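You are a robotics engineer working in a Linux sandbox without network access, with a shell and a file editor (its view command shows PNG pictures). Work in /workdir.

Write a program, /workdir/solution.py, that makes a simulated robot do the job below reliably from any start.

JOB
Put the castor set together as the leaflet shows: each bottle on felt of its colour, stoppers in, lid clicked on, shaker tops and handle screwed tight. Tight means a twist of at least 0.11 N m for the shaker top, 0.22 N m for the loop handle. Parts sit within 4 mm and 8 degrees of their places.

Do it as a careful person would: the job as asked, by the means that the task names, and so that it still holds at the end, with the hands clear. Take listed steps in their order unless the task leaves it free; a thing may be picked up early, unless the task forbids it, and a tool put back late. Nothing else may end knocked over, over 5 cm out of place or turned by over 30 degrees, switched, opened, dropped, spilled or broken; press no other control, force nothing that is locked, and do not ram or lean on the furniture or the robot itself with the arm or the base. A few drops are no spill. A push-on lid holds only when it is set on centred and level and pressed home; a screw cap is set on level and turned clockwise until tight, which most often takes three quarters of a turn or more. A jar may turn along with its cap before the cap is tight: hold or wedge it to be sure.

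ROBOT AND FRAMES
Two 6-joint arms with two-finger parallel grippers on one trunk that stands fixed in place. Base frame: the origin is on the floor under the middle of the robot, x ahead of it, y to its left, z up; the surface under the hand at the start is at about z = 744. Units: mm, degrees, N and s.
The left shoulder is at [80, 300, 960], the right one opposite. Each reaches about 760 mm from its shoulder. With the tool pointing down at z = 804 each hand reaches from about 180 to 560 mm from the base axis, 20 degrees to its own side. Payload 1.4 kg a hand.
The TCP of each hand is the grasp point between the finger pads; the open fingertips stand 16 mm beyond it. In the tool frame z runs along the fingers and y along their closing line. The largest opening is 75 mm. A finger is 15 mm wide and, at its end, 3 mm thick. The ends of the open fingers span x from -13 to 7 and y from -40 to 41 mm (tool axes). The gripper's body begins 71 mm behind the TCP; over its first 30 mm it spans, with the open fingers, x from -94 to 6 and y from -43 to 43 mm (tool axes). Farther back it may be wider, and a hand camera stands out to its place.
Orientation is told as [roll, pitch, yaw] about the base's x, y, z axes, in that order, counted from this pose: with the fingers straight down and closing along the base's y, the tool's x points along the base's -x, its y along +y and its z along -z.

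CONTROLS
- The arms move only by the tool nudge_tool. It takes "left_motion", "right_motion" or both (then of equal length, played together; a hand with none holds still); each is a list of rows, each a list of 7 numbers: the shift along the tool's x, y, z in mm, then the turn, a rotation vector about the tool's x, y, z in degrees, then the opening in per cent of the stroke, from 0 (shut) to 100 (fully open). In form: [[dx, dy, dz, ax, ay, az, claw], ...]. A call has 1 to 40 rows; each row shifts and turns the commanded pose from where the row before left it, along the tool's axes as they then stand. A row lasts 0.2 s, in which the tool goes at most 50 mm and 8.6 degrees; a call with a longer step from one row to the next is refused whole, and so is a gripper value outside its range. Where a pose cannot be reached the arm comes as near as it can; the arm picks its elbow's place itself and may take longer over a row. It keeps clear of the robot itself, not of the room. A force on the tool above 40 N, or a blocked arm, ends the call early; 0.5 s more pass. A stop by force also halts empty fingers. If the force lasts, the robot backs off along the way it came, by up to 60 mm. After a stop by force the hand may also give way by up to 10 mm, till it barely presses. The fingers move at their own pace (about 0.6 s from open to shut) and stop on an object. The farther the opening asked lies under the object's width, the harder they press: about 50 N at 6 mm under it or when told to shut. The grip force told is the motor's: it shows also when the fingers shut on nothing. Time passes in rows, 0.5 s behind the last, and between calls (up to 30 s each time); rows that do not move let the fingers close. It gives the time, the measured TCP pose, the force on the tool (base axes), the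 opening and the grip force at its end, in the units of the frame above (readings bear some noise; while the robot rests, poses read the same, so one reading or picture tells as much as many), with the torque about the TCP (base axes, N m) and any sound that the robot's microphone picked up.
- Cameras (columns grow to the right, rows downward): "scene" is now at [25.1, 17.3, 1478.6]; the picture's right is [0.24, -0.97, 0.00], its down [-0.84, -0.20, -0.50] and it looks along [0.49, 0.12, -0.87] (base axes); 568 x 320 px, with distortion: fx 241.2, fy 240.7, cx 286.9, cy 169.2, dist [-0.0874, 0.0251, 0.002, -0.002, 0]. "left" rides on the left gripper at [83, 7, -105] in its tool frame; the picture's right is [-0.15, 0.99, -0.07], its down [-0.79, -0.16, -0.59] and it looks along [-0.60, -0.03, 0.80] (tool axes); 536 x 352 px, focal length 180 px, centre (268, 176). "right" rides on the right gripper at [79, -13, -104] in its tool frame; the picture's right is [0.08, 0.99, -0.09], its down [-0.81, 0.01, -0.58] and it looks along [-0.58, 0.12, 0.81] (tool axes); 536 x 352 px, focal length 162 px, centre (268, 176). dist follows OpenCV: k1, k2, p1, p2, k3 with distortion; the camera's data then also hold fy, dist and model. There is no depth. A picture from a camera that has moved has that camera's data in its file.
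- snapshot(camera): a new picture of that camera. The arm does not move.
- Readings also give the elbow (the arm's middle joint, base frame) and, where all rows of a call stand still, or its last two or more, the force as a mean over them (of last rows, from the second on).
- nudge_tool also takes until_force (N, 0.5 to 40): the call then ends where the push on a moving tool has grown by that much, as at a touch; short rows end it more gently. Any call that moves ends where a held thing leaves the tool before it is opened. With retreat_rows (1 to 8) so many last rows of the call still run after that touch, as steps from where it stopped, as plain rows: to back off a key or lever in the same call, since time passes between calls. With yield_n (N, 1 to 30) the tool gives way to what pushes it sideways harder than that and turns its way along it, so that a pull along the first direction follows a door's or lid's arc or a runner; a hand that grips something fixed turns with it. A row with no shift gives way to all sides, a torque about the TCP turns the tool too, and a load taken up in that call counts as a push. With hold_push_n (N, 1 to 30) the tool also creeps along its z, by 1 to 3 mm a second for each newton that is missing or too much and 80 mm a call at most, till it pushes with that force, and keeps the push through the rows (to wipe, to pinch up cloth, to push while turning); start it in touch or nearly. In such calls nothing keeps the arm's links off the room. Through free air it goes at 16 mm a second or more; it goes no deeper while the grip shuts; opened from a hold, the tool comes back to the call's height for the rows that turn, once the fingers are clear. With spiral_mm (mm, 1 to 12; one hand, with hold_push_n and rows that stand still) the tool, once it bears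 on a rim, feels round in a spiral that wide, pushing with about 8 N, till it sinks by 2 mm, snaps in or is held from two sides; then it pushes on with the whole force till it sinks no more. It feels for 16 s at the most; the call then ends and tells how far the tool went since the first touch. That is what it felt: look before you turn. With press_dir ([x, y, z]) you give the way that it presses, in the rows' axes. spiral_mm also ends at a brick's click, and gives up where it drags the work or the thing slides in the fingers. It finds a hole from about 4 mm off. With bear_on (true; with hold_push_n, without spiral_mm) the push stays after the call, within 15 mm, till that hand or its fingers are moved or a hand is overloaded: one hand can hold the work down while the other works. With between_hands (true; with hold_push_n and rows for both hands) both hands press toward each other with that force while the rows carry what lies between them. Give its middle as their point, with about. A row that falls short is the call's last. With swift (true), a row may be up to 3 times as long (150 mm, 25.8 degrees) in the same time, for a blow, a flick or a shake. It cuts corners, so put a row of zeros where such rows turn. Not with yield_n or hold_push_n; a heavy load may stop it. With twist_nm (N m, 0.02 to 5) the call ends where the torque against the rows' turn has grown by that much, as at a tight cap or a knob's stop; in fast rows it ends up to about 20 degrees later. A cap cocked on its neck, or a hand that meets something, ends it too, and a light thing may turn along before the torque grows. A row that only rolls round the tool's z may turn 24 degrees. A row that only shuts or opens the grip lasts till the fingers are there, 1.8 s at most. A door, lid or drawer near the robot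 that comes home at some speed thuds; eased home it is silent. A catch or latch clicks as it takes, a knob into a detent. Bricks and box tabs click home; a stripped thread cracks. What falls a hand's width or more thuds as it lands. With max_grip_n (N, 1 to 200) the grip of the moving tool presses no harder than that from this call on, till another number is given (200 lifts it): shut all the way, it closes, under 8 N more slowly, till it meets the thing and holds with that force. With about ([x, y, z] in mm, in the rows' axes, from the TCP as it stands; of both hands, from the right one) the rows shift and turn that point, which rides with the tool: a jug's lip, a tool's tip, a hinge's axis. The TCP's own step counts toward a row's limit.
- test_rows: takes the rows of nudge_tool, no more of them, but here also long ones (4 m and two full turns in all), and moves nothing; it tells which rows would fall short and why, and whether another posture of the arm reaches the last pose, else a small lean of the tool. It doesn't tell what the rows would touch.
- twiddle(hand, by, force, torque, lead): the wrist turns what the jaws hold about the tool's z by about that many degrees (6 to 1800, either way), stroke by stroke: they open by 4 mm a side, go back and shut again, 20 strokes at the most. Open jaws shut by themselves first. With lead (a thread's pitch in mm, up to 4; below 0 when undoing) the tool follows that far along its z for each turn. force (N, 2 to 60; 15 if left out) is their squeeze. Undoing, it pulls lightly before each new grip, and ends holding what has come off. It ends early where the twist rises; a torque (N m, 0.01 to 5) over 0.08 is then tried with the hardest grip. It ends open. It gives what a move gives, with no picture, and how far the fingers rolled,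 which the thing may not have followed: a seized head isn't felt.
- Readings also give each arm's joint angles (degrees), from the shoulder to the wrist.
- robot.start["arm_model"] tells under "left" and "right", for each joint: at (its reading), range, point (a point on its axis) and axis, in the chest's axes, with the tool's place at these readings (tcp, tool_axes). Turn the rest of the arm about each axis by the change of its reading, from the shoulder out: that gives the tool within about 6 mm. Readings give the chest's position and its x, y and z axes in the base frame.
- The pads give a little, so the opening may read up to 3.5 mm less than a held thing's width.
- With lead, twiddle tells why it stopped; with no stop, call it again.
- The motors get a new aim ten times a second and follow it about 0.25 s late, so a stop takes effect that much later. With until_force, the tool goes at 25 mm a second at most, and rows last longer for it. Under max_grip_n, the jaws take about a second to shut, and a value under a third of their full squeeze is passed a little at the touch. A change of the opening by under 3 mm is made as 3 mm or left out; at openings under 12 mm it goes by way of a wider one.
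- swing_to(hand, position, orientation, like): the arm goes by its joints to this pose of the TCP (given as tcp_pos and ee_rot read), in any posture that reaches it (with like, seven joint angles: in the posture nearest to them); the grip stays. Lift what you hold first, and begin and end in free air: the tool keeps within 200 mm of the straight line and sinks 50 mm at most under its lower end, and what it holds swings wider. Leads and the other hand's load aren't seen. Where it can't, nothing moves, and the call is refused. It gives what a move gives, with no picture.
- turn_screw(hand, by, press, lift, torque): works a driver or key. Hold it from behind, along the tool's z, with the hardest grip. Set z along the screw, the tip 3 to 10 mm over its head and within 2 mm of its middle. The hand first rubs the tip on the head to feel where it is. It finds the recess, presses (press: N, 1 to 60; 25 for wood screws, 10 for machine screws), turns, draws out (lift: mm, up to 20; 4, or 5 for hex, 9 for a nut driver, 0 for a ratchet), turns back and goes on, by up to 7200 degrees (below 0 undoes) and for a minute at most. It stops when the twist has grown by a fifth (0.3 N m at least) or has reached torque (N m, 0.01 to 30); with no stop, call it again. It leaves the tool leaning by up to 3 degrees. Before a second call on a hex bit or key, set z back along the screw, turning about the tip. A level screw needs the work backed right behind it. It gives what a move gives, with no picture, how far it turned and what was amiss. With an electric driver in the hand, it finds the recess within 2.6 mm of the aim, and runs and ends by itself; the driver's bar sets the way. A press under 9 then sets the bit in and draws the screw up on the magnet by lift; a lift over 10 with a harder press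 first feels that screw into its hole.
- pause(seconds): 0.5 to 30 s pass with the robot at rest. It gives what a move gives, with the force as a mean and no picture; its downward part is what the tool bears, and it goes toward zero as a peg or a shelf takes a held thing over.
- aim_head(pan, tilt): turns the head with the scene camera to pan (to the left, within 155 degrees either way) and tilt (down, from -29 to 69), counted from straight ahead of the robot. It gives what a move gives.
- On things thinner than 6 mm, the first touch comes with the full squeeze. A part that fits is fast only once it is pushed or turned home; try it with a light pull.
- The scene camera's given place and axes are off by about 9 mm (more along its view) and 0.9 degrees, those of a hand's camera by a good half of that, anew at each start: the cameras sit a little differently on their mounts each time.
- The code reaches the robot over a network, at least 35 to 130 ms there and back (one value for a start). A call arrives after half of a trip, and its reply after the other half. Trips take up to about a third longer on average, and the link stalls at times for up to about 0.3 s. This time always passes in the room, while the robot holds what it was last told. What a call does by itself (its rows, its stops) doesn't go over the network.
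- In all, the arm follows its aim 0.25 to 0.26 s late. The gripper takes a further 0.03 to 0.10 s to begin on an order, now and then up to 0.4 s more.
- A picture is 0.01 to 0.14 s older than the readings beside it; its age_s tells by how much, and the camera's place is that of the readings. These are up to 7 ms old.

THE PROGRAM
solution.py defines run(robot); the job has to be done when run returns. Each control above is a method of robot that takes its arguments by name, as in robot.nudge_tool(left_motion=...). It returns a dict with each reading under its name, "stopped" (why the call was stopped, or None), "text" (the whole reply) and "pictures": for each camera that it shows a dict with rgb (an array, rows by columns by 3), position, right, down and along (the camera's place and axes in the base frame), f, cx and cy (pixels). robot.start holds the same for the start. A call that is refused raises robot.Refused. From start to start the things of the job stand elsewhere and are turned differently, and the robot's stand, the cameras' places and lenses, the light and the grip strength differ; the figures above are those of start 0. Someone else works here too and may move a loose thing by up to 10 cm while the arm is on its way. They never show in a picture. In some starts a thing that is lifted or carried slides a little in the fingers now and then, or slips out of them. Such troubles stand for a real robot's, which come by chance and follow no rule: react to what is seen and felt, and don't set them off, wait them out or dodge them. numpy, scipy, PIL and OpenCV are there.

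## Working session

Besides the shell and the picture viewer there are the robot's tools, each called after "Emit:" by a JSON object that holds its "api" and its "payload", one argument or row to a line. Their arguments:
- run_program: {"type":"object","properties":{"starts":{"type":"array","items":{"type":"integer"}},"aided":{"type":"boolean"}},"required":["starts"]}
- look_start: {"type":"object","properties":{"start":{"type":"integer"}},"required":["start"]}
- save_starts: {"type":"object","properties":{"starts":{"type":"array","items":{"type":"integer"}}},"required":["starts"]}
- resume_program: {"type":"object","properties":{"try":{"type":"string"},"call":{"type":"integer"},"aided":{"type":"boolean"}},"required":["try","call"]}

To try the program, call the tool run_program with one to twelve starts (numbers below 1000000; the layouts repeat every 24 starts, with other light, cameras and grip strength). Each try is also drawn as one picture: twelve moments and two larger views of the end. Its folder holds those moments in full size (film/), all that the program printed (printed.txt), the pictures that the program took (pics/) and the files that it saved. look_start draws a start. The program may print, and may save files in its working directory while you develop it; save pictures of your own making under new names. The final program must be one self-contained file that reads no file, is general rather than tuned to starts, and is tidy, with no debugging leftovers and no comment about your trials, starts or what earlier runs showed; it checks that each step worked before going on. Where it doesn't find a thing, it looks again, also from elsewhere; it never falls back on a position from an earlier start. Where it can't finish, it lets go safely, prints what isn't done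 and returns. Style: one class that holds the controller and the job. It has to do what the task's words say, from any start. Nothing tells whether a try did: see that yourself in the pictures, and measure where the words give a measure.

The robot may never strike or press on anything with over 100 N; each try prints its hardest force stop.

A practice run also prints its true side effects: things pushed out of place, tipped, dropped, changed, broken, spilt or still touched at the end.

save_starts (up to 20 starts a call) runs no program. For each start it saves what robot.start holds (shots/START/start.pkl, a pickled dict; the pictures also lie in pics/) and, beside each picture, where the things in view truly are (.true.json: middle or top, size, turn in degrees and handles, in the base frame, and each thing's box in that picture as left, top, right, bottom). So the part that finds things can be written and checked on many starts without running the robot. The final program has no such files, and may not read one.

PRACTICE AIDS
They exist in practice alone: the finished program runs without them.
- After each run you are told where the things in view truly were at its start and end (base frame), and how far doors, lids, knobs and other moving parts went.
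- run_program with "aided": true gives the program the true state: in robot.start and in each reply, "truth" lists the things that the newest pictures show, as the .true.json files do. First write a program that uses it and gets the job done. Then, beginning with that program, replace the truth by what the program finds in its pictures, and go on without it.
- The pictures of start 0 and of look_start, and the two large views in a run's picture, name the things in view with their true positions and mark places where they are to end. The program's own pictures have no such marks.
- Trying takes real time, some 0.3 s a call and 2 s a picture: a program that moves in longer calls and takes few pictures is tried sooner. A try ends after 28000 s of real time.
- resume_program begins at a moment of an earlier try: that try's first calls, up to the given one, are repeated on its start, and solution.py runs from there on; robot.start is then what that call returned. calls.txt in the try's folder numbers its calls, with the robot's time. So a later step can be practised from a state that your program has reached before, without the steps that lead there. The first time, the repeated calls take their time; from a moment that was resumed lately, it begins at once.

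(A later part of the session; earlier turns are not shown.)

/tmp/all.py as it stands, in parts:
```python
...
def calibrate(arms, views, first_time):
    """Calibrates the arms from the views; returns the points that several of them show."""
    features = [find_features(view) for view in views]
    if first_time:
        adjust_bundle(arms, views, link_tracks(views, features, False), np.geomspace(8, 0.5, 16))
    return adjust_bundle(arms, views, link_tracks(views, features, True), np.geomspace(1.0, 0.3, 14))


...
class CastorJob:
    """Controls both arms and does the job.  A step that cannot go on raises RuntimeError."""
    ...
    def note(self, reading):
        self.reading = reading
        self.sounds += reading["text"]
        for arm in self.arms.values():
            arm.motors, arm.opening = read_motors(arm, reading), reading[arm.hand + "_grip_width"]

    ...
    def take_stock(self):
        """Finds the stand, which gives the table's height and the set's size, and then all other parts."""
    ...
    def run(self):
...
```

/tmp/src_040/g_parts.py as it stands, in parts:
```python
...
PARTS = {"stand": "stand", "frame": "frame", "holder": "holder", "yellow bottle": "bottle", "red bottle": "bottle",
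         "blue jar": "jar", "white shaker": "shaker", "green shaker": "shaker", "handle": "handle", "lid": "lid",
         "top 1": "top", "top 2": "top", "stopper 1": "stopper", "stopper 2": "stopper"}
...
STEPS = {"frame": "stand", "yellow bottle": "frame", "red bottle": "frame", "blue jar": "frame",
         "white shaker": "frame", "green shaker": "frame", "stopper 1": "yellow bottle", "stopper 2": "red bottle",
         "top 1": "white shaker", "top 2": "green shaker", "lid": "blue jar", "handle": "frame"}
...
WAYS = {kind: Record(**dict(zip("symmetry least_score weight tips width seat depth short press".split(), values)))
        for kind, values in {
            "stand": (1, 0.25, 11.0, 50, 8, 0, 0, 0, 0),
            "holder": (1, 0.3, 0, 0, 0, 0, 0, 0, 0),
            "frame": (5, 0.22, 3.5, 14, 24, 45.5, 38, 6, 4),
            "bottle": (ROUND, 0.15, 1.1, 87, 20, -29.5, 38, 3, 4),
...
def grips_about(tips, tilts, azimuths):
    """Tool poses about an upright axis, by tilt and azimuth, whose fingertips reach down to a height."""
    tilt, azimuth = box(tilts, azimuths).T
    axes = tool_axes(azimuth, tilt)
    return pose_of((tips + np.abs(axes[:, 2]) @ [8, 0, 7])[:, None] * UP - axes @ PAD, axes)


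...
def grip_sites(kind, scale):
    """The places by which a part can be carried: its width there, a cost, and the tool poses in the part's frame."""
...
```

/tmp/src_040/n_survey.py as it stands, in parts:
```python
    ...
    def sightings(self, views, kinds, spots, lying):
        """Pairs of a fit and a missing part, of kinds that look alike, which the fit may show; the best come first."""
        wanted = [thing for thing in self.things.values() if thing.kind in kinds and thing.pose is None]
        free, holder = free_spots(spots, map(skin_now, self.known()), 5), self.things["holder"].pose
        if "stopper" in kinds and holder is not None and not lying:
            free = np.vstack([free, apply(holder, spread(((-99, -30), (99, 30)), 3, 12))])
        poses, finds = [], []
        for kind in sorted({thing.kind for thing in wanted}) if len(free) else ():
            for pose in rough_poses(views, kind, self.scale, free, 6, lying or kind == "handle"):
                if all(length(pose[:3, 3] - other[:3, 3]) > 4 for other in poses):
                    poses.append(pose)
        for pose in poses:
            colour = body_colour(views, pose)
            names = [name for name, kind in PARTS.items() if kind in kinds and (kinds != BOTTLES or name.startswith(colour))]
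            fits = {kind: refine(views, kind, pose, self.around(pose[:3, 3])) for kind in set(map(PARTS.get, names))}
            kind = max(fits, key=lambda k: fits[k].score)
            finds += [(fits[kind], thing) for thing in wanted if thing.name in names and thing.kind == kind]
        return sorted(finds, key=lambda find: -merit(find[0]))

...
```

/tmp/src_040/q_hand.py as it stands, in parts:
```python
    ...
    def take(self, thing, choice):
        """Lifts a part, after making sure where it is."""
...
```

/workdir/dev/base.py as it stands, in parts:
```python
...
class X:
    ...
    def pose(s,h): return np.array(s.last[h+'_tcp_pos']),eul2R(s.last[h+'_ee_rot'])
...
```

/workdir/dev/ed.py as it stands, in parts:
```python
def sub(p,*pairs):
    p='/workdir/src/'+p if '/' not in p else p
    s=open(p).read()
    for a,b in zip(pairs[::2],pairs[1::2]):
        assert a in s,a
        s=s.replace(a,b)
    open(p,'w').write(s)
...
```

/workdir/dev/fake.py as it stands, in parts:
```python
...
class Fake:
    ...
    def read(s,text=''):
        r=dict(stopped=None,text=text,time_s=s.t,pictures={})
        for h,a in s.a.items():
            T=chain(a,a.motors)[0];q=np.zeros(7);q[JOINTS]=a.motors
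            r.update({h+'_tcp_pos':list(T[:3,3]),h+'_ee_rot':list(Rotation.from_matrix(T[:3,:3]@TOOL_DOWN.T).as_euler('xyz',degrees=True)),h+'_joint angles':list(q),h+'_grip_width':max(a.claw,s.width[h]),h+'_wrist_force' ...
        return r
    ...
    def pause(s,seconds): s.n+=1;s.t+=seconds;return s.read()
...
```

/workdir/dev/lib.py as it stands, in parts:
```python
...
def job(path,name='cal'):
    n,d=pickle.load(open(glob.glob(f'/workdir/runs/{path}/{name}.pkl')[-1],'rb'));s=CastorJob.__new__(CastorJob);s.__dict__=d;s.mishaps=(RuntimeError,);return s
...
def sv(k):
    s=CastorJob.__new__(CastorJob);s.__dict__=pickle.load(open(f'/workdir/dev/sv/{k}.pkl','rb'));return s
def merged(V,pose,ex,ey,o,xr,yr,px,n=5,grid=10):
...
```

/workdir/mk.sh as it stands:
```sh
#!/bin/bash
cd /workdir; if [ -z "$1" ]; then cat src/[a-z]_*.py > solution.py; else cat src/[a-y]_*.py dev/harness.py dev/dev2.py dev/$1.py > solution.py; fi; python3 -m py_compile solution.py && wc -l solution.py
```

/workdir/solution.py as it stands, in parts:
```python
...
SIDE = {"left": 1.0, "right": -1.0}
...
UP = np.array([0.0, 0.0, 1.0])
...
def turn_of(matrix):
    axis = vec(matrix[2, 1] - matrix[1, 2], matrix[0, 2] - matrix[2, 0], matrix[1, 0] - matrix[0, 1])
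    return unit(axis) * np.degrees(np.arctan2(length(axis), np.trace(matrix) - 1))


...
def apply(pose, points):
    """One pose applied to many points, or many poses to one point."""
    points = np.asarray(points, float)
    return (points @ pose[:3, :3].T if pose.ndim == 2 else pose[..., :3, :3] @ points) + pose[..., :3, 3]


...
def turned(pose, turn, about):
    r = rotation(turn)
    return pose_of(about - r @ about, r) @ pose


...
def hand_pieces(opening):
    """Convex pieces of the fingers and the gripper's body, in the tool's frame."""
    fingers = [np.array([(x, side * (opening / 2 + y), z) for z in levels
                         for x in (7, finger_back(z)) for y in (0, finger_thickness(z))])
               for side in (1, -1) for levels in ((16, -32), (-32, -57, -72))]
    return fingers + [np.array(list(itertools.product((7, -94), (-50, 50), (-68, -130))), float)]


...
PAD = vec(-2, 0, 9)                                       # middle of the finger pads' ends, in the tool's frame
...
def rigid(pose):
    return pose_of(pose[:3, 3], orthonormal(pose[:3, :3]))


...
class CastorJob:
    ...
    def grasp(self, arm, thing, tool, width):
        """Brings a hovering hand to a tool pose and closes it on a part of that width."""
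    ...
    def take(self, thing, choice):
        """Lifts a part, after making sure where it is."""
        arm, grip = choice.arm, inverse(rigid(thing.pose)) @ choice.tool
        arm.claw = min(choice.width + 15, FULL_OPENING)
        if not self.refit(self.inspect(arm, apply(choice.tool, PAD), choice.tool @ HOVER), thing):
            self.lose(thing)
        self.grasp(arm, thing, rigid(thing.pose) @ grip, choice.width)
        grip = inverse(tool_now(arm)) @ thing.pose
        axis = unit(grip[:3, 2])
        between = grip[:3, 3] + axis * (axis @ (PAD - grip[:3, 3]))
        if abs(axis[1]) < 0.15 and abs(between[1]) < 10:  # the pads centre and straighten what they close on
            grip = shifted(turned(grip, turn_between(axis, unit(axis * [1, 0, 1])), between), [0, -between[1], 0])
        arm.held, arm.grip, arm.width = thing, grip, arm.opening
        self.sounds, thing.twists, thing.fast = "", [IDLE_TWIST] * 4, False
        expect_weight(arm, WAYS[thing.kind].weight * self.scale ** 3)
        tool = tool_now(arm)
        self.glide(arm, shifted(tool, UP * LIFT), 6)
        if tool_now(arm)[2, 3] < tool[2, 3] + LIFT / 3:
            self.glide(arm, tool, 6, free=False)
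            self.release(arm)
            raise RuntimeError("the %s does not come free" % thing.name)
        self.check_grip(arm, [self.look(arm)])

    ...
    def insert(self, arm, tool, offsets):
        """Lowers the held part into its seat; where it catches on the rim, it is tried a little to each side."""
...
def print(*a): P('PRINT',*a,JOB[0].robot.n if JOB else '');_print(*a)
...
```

```bash
cd /workdir; cp -r src /tmp/src_041; cat > /tmp/e.py <<'E'
import sys;sys.path.insert(0,'/workdir/dev')
from ed import *
sub('q_hand','''        self.grasp(arm, thing, rigid(thing.pose) @ grip, choice.width)
''','''        tool = rigid(thing.pose) @ grip                   # the hand follows the part's place and heading only
        turn = turn_of(tool[:3, :3] @ choice.tool[:3, :3].T)
        self.grasp(arm, thing, turned(tool, -turn * [1, 1, 0], apply(tool, PAD)), choice.width)
''')
E
cat dev/ed.py; python3 /tmp/e.py; diff -r src /tmp/src_041; ./mk.sh; awk 'length>130' solution.py | wc -l; grep -n -i -E 'start [0-9]|trial|debug|TODO|run [0-9]' solution.py
```

```text
def sub(p,*pairs):
    p='/workdir/src/'+p if '/' not in p else p
    s=open(p).read()
    for a,b in zip(pairs[::2],pairs[1::2]):
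        assert a in s,a
        s=s.replace(a,b)
    open(p,'w').write(s)
def cut(f,a,b):
    s=open('/workdir/src/'+f).read();i=s.index(a);return s[i:s.index(b,i)] if b else s[i:]
def rep(f,a,b,new=''):
    p='/workdir/src/'+f;s=open(p).read();i=s.index(a);j=s.index(b,i+1) if b else len(s);open(p,'w').write(s[:i]+new+s[j:])
2143 solution.py
2Traceback (most recent call last):
  File "/tmp/e.py", line 3, in <module>
    sub('q_hand','''        self.grasp(arm, thing, rigid(thing.pose) @ grip, choice.width)
    ~~~^^^^^^^^^^^^^^^^^^^^^^^^^^^^^^^^^^^^^^^^^^^^^^^^^^^^^^^^^^^^^^^^^^^^^^^^^^^^^^^^^^^
    ''','''        tool = rigid(thing.pose) @ grip                   # the hand follows the part's place and heading only
    ^^^^^^^^^^^^^^^^^^^^^^^^^^^^^^^^^^^^^^^^^^^^^^^^^^^^^^^^^^^^^^^^^^^^^^^^^^^^^^^^^^^^^^^^^^^^^^^^^^^^^^^^^^^^^^^^^^^^^
            turn = turn_of(tool[:3, :3] @ choice.tool[:3, :3].T)
            ^^^^^^^^^^^^^^^^^^^^^^^^^^^^^^^^^^^^^^^^^^^^^^^^^^^^
            self.grasp(arm, thing, turned(tool, -turn * [1, 1, 0], apply(tool, PAD)), choice.width)
            ^^^^^^^^^^^^^^^^^^^^^^^^^^^^^^^^^^^^^^^^^^^^^^^^^^^^^^^^^^^^^^^^^^^^^^^^^^^^^^^^^^^^^^^
    ''')
    ^^^^
  File "/workdir/dev/ed.py", line 3, in sub
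    s=open(p).read()
      ~~~~^^^
FileNotFoundError: [Errno 2] No such file or directory: '/workdir/src/q_hand'
```

```bash
cd /workdir; sed -i "s/sub('q_hand'/sub('q_hand.py'/" /tmp/e.py; python3 /tmp/e.py; diff -r src /tmp/src_041; ./mk.sh; awk 'length>122 {print FILENAME":"FNR": "length}' src/*.py; cat dev/smoke.py | head -30
```

```text
diff -r src/q_hand.py /tmp/src_041/q_hand.py
30,32c30
<         tool = rigid(thing.pose) @ grip                   # the hand follows the part's place and heading only
<         turn = turn_of(tool[:3, :3] @ choice.tool[:3, :3].T)
<         self.grasp(arm, thing, turned(tool, -turn * [1, 1, 0], apply(tool, PAD)), choice.width)
---
>         self.grasp(arm, thing, rigid(thing.pose) @ grip, choice.width)
2145 solution.py
src/f_find.py:109: 127
src/g_parts.py:98: 123
src/m_control.py:159: 131
src/m_control.py:174: 123
src/m_control.py:220: 124
src/m_control.py:226: 123
src/n_survey.py:24: 124
src/n_survey.py:122: 123
src/n_survey.py:149: 125
src/n_survey.py:246: 123
src/p_plan.py:53: 128
src/p_plan.py:72: 124
src/p_plan.py:78: 123
src/p_plan.py:91: 138
src/q_hand.py:74: 126
src/r_fasten.py:44: 125
from scene import *
import lib
os.makedirs('/tmp/sm',exist_ok=True);os.chdir('/tmp/sm');open('log.txt','w')
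exec(open('/workdir/dev/harness.py').read()+open('/workdir/dev/dev2.py').read()+open(f'/workdir/dev/full.py').read(),lib.__dict__)
k=int(sys.argv[1]);D=lib.Dev;R=np.random.default_rng(k);pl=float(sys.argv[2])
def survey(s):
    r=s.robot;s.__dict__.update(scene(k).__dict__);s.robot=r;s.mishaps=(RuntimeError,)
    for a in s.arms.values(): s.tour(a,2,s.table_spots(30),[])
D.survey=survey;D.take_stock=lambda s:0
lib.fit_shape=lambda v,sh,pose,*a,**k:Record(pose=pose,step=np.zeros(7),score=.5,count=100)
lib.support=lambda *a:.5 if R.uniform()>pl else .01
def hook(n,f): o=getattr(D,n);setattr(D,n,lambda *a,**k:f(o,*a,**k))
def grasp(o,s,arm,t,T,w,*a): s.robot.r.width[arm.hand]=w;return o(s,arm,t,T,w,*a)
c=itertools.count()
def probe(o,s,arm,T,d,F): o(s,arm,T,d,F);s.sounds+='heard: snap'*(R.uniform()>.5);return d*(next(c)%2==0) if arm.held.kind in THREADS else 0
def press(o,s,a,T,F,*k): r=o(s,a,T,F,*k);s.sounds+='heard: snap'*(F>25);return r
hook('grasp',grasp);hook('probe',probe);hook('press',press);hook('start_thread',lambda o,*a:o(*a) or True);hook('stroke',lambda o,s,a,t,u:(o(s,a,t,u),t.twists.extend([.6]*4*int(R.uniform()>.5))))
t0=time.time();F=Fake(k);lib.main(F);print('real',time.time()-t0,'sim',F.t,'calls',F.n)
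```

```bash
cd /workdir; awk 'length>120 {print FILENAME":"FNR":"$0}' src/*.py
```

```text
src/f_find.py:109:    view.in_hand = Record(**{**vars(view), "edges": {}, "pose": inverse(view.tool) @ view.pose, "clear": view.clear * ~hidden})
src/g_parts.py:98:        ring = pose_of(UP * LOOP * scale, rotation([-90, 0, 0])) @ grips_about(-6.5, range(-20, 61, 10), range(0, 360, 15))
src/m_control.py:159:        return cKDTree(np.vstack(clouds + [*more, self.scenery, *(centres[0, :, None] + radii[:, None, None] * shell)[radii > 9]]))
src/m_control.py:174:        return 10 + max(self.table + thing.shape.height * self.scale if thing.pose is None else skin_now(thing)[:, 2].max()
src/m_control.py:220:        routes = (self.find_route(arm, goal, *effort) for effort in ((0, 1), (24, 0.7), (24, 0.3)) if not np.isnan(goal[0]))
src/m_control.py:226:        path = np.vstack([a + (b - a) * eased(length((b - a) * SWING) / 5)[:, None] for a, b in zip(corners, corners[1:])])
src/n_survey.py:23:        tips = draw(*np.transpose([forward, (-70, 520), (170, 255)]), (600, 3)) * [1, SIDE[arm.hand], 1] + UP * self.table
src/n_survey.py:24:        poses = np.array([pose_of(tip, tool_axes(heading(tip - arm.points[0]) + draw(-75, 75), draw(*tilts), draw(-25, 25)))
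src/n_survey.py:38:        """Link angles, not far from a given set, at which the camera sees a spot from other sides, best along a line."""
src/n_survey.py:122:        return [thing for thing in self.things.values() if thing.pose is not None and all(thing is not x for x in without)]
src/n_survey.py:149:            names = [name for name, kind in PARTS.items() if kind in kinds and (kinds != BOTTLES or name.startswith(colour))]
src/n_survey.py:246:        """Fits a part anew.  Returns False, and leaves its pose, unless the views (strict: the last too) show it there."""
src/p_plan.py:8:        graze = self.table + 0.5 - poses[..., 2, 3] - (poses[..., 2, :3] @ np.vstack(hand_pieces(opening)[:4]).T).min(-1)
src/p_plan.py:20:        for (hand, arm), (width, risk, grips) in itertools.product(self.arms.items(), grip_sites(thing.kind, self.scale)):
src/p_plan.py:53:        if early or min(take.cost + 2 * put.cost for take, put in zip(*choices)) > 2 * min(put.cost for put in choices[1]) + 12:
src/p_plan.py:72:        return [apply(self.goal_of(self.things[name]), SHAPES["bottle"].skin) for name in STEPS if name.split()[0] in SEATS]
src/p_plan.py:78:            {hand: self.obstacles(arm, *self.known(self.things["holder"]), more=more) for hand, arm in self.arms.items()}))
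src/p_plan.py:91:            tips, widths = -2 if thing.kind == "top" else WAYS[thing.kind].tips * self.scale, dict.fromkeys(turns, WAYS[thing.kind].width)
src/q_hand.py:74:        steady, swung = (fit_shape(views, thing.shape, thing.pose, reach, covers, apply(tool, PAD), tool[:3, :3] @ axes, 0.01)
src/q_hand.py:206:        obstacles = {hand: self.obstacles(arm, thing, self.things[STEPS[thing.name]]) for hand, arm in self.arms.items()}
src/r_fasten.py:44:        thing.pose = shifted(turned(thing.pose, -UP * turn, thing.pose[:3, 3]), -UP * thread.pitch * self.scale * turn / 360)
```

```bash
cd /workdir; cp solution.py /tmp/before.py; cat > /tmp/e.py <<'E'
import sys;sys.path.insert(0,'/workdir/dev')
from ed import *
def brk(f,a,b,n): sub(f,a+' '+b,a+'\n'+' '*n+b)
brk('f_find.py','inverse(view.tool) @ view.pose,','"clear"',29)
sub('g_parts.py','grips_about(-6.5, range(-20, 61, 10), range(0, 360, 15))','grips_about(\n            -6.5, range(-20, 61, 10), range(0, 360, 15))')
brk('m_control.py','[*more, self.scenery,','*(centres',43)
brk('m_control.py','self.scale if thing.pose is None','else skin_now',24)
brk('m_control.py','(24, 0.7), (24, 0.3))','if not np.isnan',18)
brk('m_control.py','SWING) / 5)[:, None]','for a, b',26)
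sub('n_survey.py','''        tips = draw(*np.transpose([forward, (-70, 520), (170, 255)]), (600, 3)) * [1, SIDE[arm.hand], 1] + UP * self.table
''','''        tips = (draw(*np.transpose([forward, (-70, 520), (170, 255)]), (600, 3)) * [1, SIDE[arm.hand], 1]
                + UP * self.table)
''',' + draw(-75, 75), draw(*tilts), draw(-25, 25)))\n                          for tip in tips])',' + draw(-75, 75),\n                                                 draw(*tilts), draw(-25, 25))) for tip in tips])',
'Link angles, not far from a given set, at which','Link angles near a given set, at which',
'Returns False, and leaves its pose, unless the views (strict: the last too) show it there.','Returns whether the views (if strict, the last one too) show it where it was.')
brk('n_survey.py','for thing in self.things.values()','if thing.pose is not None and all',16)
brk('n_survey.py','for name, kind in PARTS.items()','if kind in kinds and',21)
sub('p_plan.py','graze = self.table + 0.5 - poses[..., 2, 3] - (poses[..., 2, :3] @ np.vstack(hand_pieces(opening)[:4]).T).min(-1)','graze = (self.table + 0.5 - poses[..., 2, 3]\n                 - (poses[..., 2, :3] @ np.vstack(hand_pieces(opening)[:4]).T).min(-1))',
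'itertools.product(self.arms.items(), grip_sites(','itertools.product(\n                self.arms.items(), grip_sites(',
'if early or min(take.cost + 2 * put.cost for take, put in zip(*choices)) > 2 * min(put.cost for put in choices[1]) + 12:','if early or (min(take.cost + 2 * put.cost for take, put in zip(*choices))\n                     > 2 * min(put.cost for put in choices[1]) + 12):',
'''            tips, widths = -2 if thing.kind == "top" else WAYS[thing.kind].tips * self.scale, dict.fromkeys(turns, WAYS[thing.kind].width)
''','''            tips = -2 if thing.kind == "top" else WAYS[thing.kind].tips * self.scale
            widths = dict.fromkeys(turns, WAYS[thing.kind].width)
''')
brk('p_plan.py','SHAPES["bottle"].skin)','for name in STEPS',16)
brk('p_plan.py','self.things["holder"]), more=more)','for hand',13)
brk('q_hand.py','reach, covers, apply(tool, PAD),','tool[:3, :3] @ axes',35)
brk('q_hand.py','self.things[STEPS[thing.name]])','for hand, arm',21)
brk('r_fasten.py','-UP * turn, thing.pose[:3, 3]),','-UP * thread.pitch',29)
E
python3 /tmp/e.py; ./mk.sh; awk 'length>120' solution.py; python3 - <<'E'
import ast,difflib
a,b=(ast.unparse(ast.parse(open(f).read())).split('\n') for f in('/tmp/before.py','/workdir/solution.py'))
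print('\n'.join(l[:170] for l in difflib.unified_diff(a,b,n=0,lineterm='')))
E
cd dev; OPENBLAS_NUM_THREADS=1 timeout 550 python3 smoke.py 3 0.03 | tail -5
```

```text
2163 solution.py
--- 
+++ 
@@ -1154 +1154 @@
-        """Link angles, not far from a given set, at which the camera sees a spot from other sides, best along a line."""
+        """Link angles near a given set, at which the camera sees a spot from other sides, best along a line."""
@@ -1356 +1356 @@
-        """Fits a part anew.  Returns False, and leaves its pose, unless the views (strict: the last too) show it there."""
+        """Fits a part anew.  Returns whether the views (if strict, the last one too) show it where it was."""
@@ -1470 +1470,2 @@
-            tips, widths = (-2 if thing.kind == 'top' else WAYS[thing.kind].tips * self.scale, dict.fromkeys(turns, WAYS[thing.kind].width))
+            tips = -2 if thing.kind == 'top' else WAYS[thing.kind].tips * self.scale
+            widths = dict.fromkeys(turns, WAYS[thing.kind].width)
Trying again: the green shaker is not where it was.
The castor set is assembled.
real 112.97078394889832 sim 1350.5000000001248 calls 625
```

Emit:
{"api": "run_program", "payload": {
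  "starts": [120,121,124,125,127,129,130,132,133,136,139,140]
}}

```text
start 120: the simulator could not run this start; take another

start 121: the simulator could not run this start; take another

start 124: the simulator could not run this start; take another

start 125: the simulator could not run this start; take another

start 127: the simulator could not run this start; take another

start 129: the simulator could not run this start; take another

start 130: the simulator could not run this start; take another

start 132: the simulator could not run this start; take another

start 133: the simulator could not run this start; take another

start 136: the simulator could not run this start; take another

start 139: the simulator could not run this start; take another

start 140: the simulator could not run this start; take another
```

```bash
cd /workdir; df -h . /tmp | tail -2; free -m; ls -d runs/04[2-9]* 2>/dev/null; ls -la runs/042_start120 2>/dev/null; ps aux --sort=-%mem | head -5 | cut -c1-160; wc solution.py
```

```text
/dev/vda        252G   19G   63G  24% /
/dev/vda        252G   19G   63G  24% /
               total        used        free      shared  buff/cache   available
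Mem:            3984         372        3501          13         379        3612
Swap:              0           0           0
runs/042_start120
runs/042_start121
runs/042_start124
runs/042_start125
runs/042_start127
runs/042_start129
runs/042_start130
runs/042_start132
runs/042_start133
runs/042_start136
runs/042_start139
runs/042_start140
total 128
drwxr-xr-x   4 agent agent   4096 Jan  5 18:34 .
drwxr-xr-x 131 agent agent   4096 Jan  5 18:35 ..
drwxr-xr-x   2 agent agent   4096 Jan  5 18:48 .link
drwxr-xr-x   2 agent agent   4096 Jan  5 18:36 pics
-rw-r--r--   1 agent agent      0 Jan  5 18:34 printed.txt
-rw-r--r--   1 agent agent 112908 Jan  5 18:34 solution.py
USER       PID %CPU %MEM    VSZ   RSS TTY      STAT START   TIME COMMAND
root         1  0.6  0.3  67816 14748 ?        S<Ll Jan04   8:57 /process_api --firecracker-init --addr 0.0.0.0:2024 --max-ws-buffer-size 32768 --block-local-co
agent      450  0.0  0.1   6124  5176 ?        Ss   Jan04   0:01 bash /dev/fd/3
agent    14416  0.0  0.1   7112  4220 ?        R    18:49   0:00 ps aux --sort=-%mem
  2163  13741 112908 solution.py
```

```bash
cd /workdir; for d in runs/042_*; do echo $d $(ls $d/pics | wc -l) $(ls -t --full-time $d/pics | sed -n 2p | awk '{print $7,$9}') $(wc -c < $d/printed.txt); done; ls -t --full-time runs/041_start50/pics | sed -n '2p;$p'; ls runs/041_start50/pics | wc -l; ls --full-time runs/041_start50/solution.py runs/041_start50/sv.pkl; grep -h END runs/041_*/log.txt
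```

```text
runs/042_start120 118 00:00:00.000000000 000_left.json 0
runs/042_start121 118 00:00:00.000000000 000_left.json 0
runs/042_start124 118 00:00:00.000000000 000_left.json 0
runs/042_start125 118 00:00:00.000000000 000_left.json 0
runs/042_start127 118 00:00:00.000000000 000_left.json 0
runs/042_start129 118 00:00:00.000000000 000_left.json 0
runs/042_start130 118 00:00:00.000000000 000_left.json 0
runs/042_start132 118 00:00:00.000000000 000_left.json 0
runs/042_start133 118 00:00:00.000000000 000_left.json 0
runs/042_start136 118 00:00:00.000000000 000_left.json 0
runs/042_start139 118 00:00:00.000000000 000_left.json 0
runs/042_start140 118 00:00:00.000000000 000_left.json 0
-rw-r--r-- 1 agent agent    198 1970-01-01 00:00:00.000000000 +0000 000_left.json
-rw-r--r-- 1 agent agent 302769 1970-01-01 00:00:00.000000000 +0000 945_right.png
392
-rw-r--r-- 1 agent agent   120430 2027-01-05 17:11:52.003148748 +0000 runs/041_start50/solution.py
-rw-r--r-- 1 agent agent 43543895 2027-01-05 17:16:53.591381246 +0000 runs/041_start50/sv.pkl
END 1165 t 2467.5 MB 391 cpu 280.8
END 1338 t 2865.3 MB 382 cpu 341.2
END 1363 t 2837.2 MB 386 cpu 288.4
END 1356 t 2881.9 MB 390 cpu 309.6
END 1235 t 2623.1 MB 373 cpu 289.0
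END 1303 t 2664.5 MB 372 cpu 271.3
END 1292 t 2716.8 MB 369 cpu 291.2
END 1213 t 2594.4 MB 397 cpu 301.3
END 1359 t 2783.0 MB 393 cpu 307.4
END 1179 t 2505.4 MB 374 cpu 280.3
END 1286 t 2701.5 MB 393 cpu 277.0
END 1188 t 2539.5 MB 369 cpu 271.5
```

```bash
cd /workdir/dev; cat > /tmp/t.py <<'E'
import sys;sys.path.insert(0,'/workdir/dev')
from lib import *
import cProfile,pstats
s=job('041_start50','sv')
t=time.process_time();calibrate(list(s.arms.values()),s.views,False);print('cal',time.process_time()-t)
o=CastorJob.sightings
def sg(self,v,k,*a):
    t=time.process_time();r=o(self,v,k,*a);print(k,time.process_time()-t);return r
CastorJob.sightings=sg
t=time.process_time();cProfile.run('s.take_stock()','/tmp/prof');print(time.process_time()-t)
pstats.Stats('/tmp/prof').sort_stats('cumtime').print_stats(22)
E
OPENBLAS_NUM_THREADS=1 python3 /tmp/t.py | cut -c1-140
```

```text
cal 13.757128133
('frame',) 12.280633334999997
('holder',) 32.95595956
('bottle', 'shaker', 'jar') 8.898352969999998
('handle',) 21.71365086499999
('lid', 'top', 'stopper') 17.183979565
96.477904505
Tue Jan  5 18:55:02 2027    /tmp/prof

         12623981 function calls (12623979 primitive calls) in 88.910 seconds

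   Ordered by: cumulative time
   List reduced from 280 to 22 due to restriction <22>

   ncalls  tottime  percall  cumtime  percall filename:lineno(function)
        1    0.000    0.000   88.910   88.910 {built-in method builtins.exec}
        1    0.000    0.000   88.910   88.910 <string>:1(<module>)
        1    0.000    0.000   88.910   88.910 /tmp/all.py:1426(take_stock)
        1    0.001    0.001   85.580   85.580 /tmp/all.py:1513(detect)
        5    0.001    0.000   85.573   17.115 /tmp/t.py:7(sg)
        5    0.006    0.001   85.572   17.114 /tmp/all.py:1493(sightings)
        9    0.152    0.017   63.165    7.018 /tmp/all.py:903(rough_poses)
      259    3.684    0.014   58.191    0.225 /tmp/all.py:878(scan)
    19424   19.857    0.001   46.280    0.002 /tmp/all.py:769(agreement)
    10280    4.161    0.000   24.249    0.002 /tmp/all.py:732(outline)
       77    0.212    0.003   22.501    0.292 /tmp/all.py:794(fit_shape)
       69    0.040    0.001   21.162    0.307 /tmp/all.py:916(refine)
    30656   21.124    0.001   21.124    0.001 {remap}
      924    0.036    0.000   10.870    0.012 /tmp/all.py:818(scores)
     1155    0.040    0.000   10.567    0.009 {built-in method builtins.sum}
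    13116    0.056    0.000   10.525    0.001 /tmp/all.py:820(<genexpr>)
    11516    0.083    0.000   10.041    0.001 /tmp/all.py:717(hulls_of)
    71897    0.124    0.000    9.959    0.000 /tmp/all.py:718(<genexpr>)
    60381    2.025    0.000    9.238    0.000 /tmp/all.py:702(hull_of)
      231    0.039    0.000    8.472    0.037 /tmp/all.py:812(scorer)
        4    1.413    0.353    6.053    1.513 /tmp/all.py:848(overhead)
   821810    5.783    0.000    5.783    0.000 {method 'reduce' of 'numpy.ufunc' objects}
```

```bash
cd /workdir; cat > /tmp/e.py <<'E'
import sys;sys.path.insert(0,'/workdir/dev')
from ed import *
sub('n_survey.py','''if len(free) else ():
''','''if len(free) else ():
            self.note(self.robot.pause(seconds=0.5))      # scans take long, and the link must not fall silent
''')
E
python3 /tmp/e.py; ./mk.sh; grep -n "def pause" dev/fake.py; rm -rf runs/042_*/pics
```

```text
2164 solution.py
26:    def pause(s,seconds): s.n+=1;s.t+=seconds;return s.read()
```

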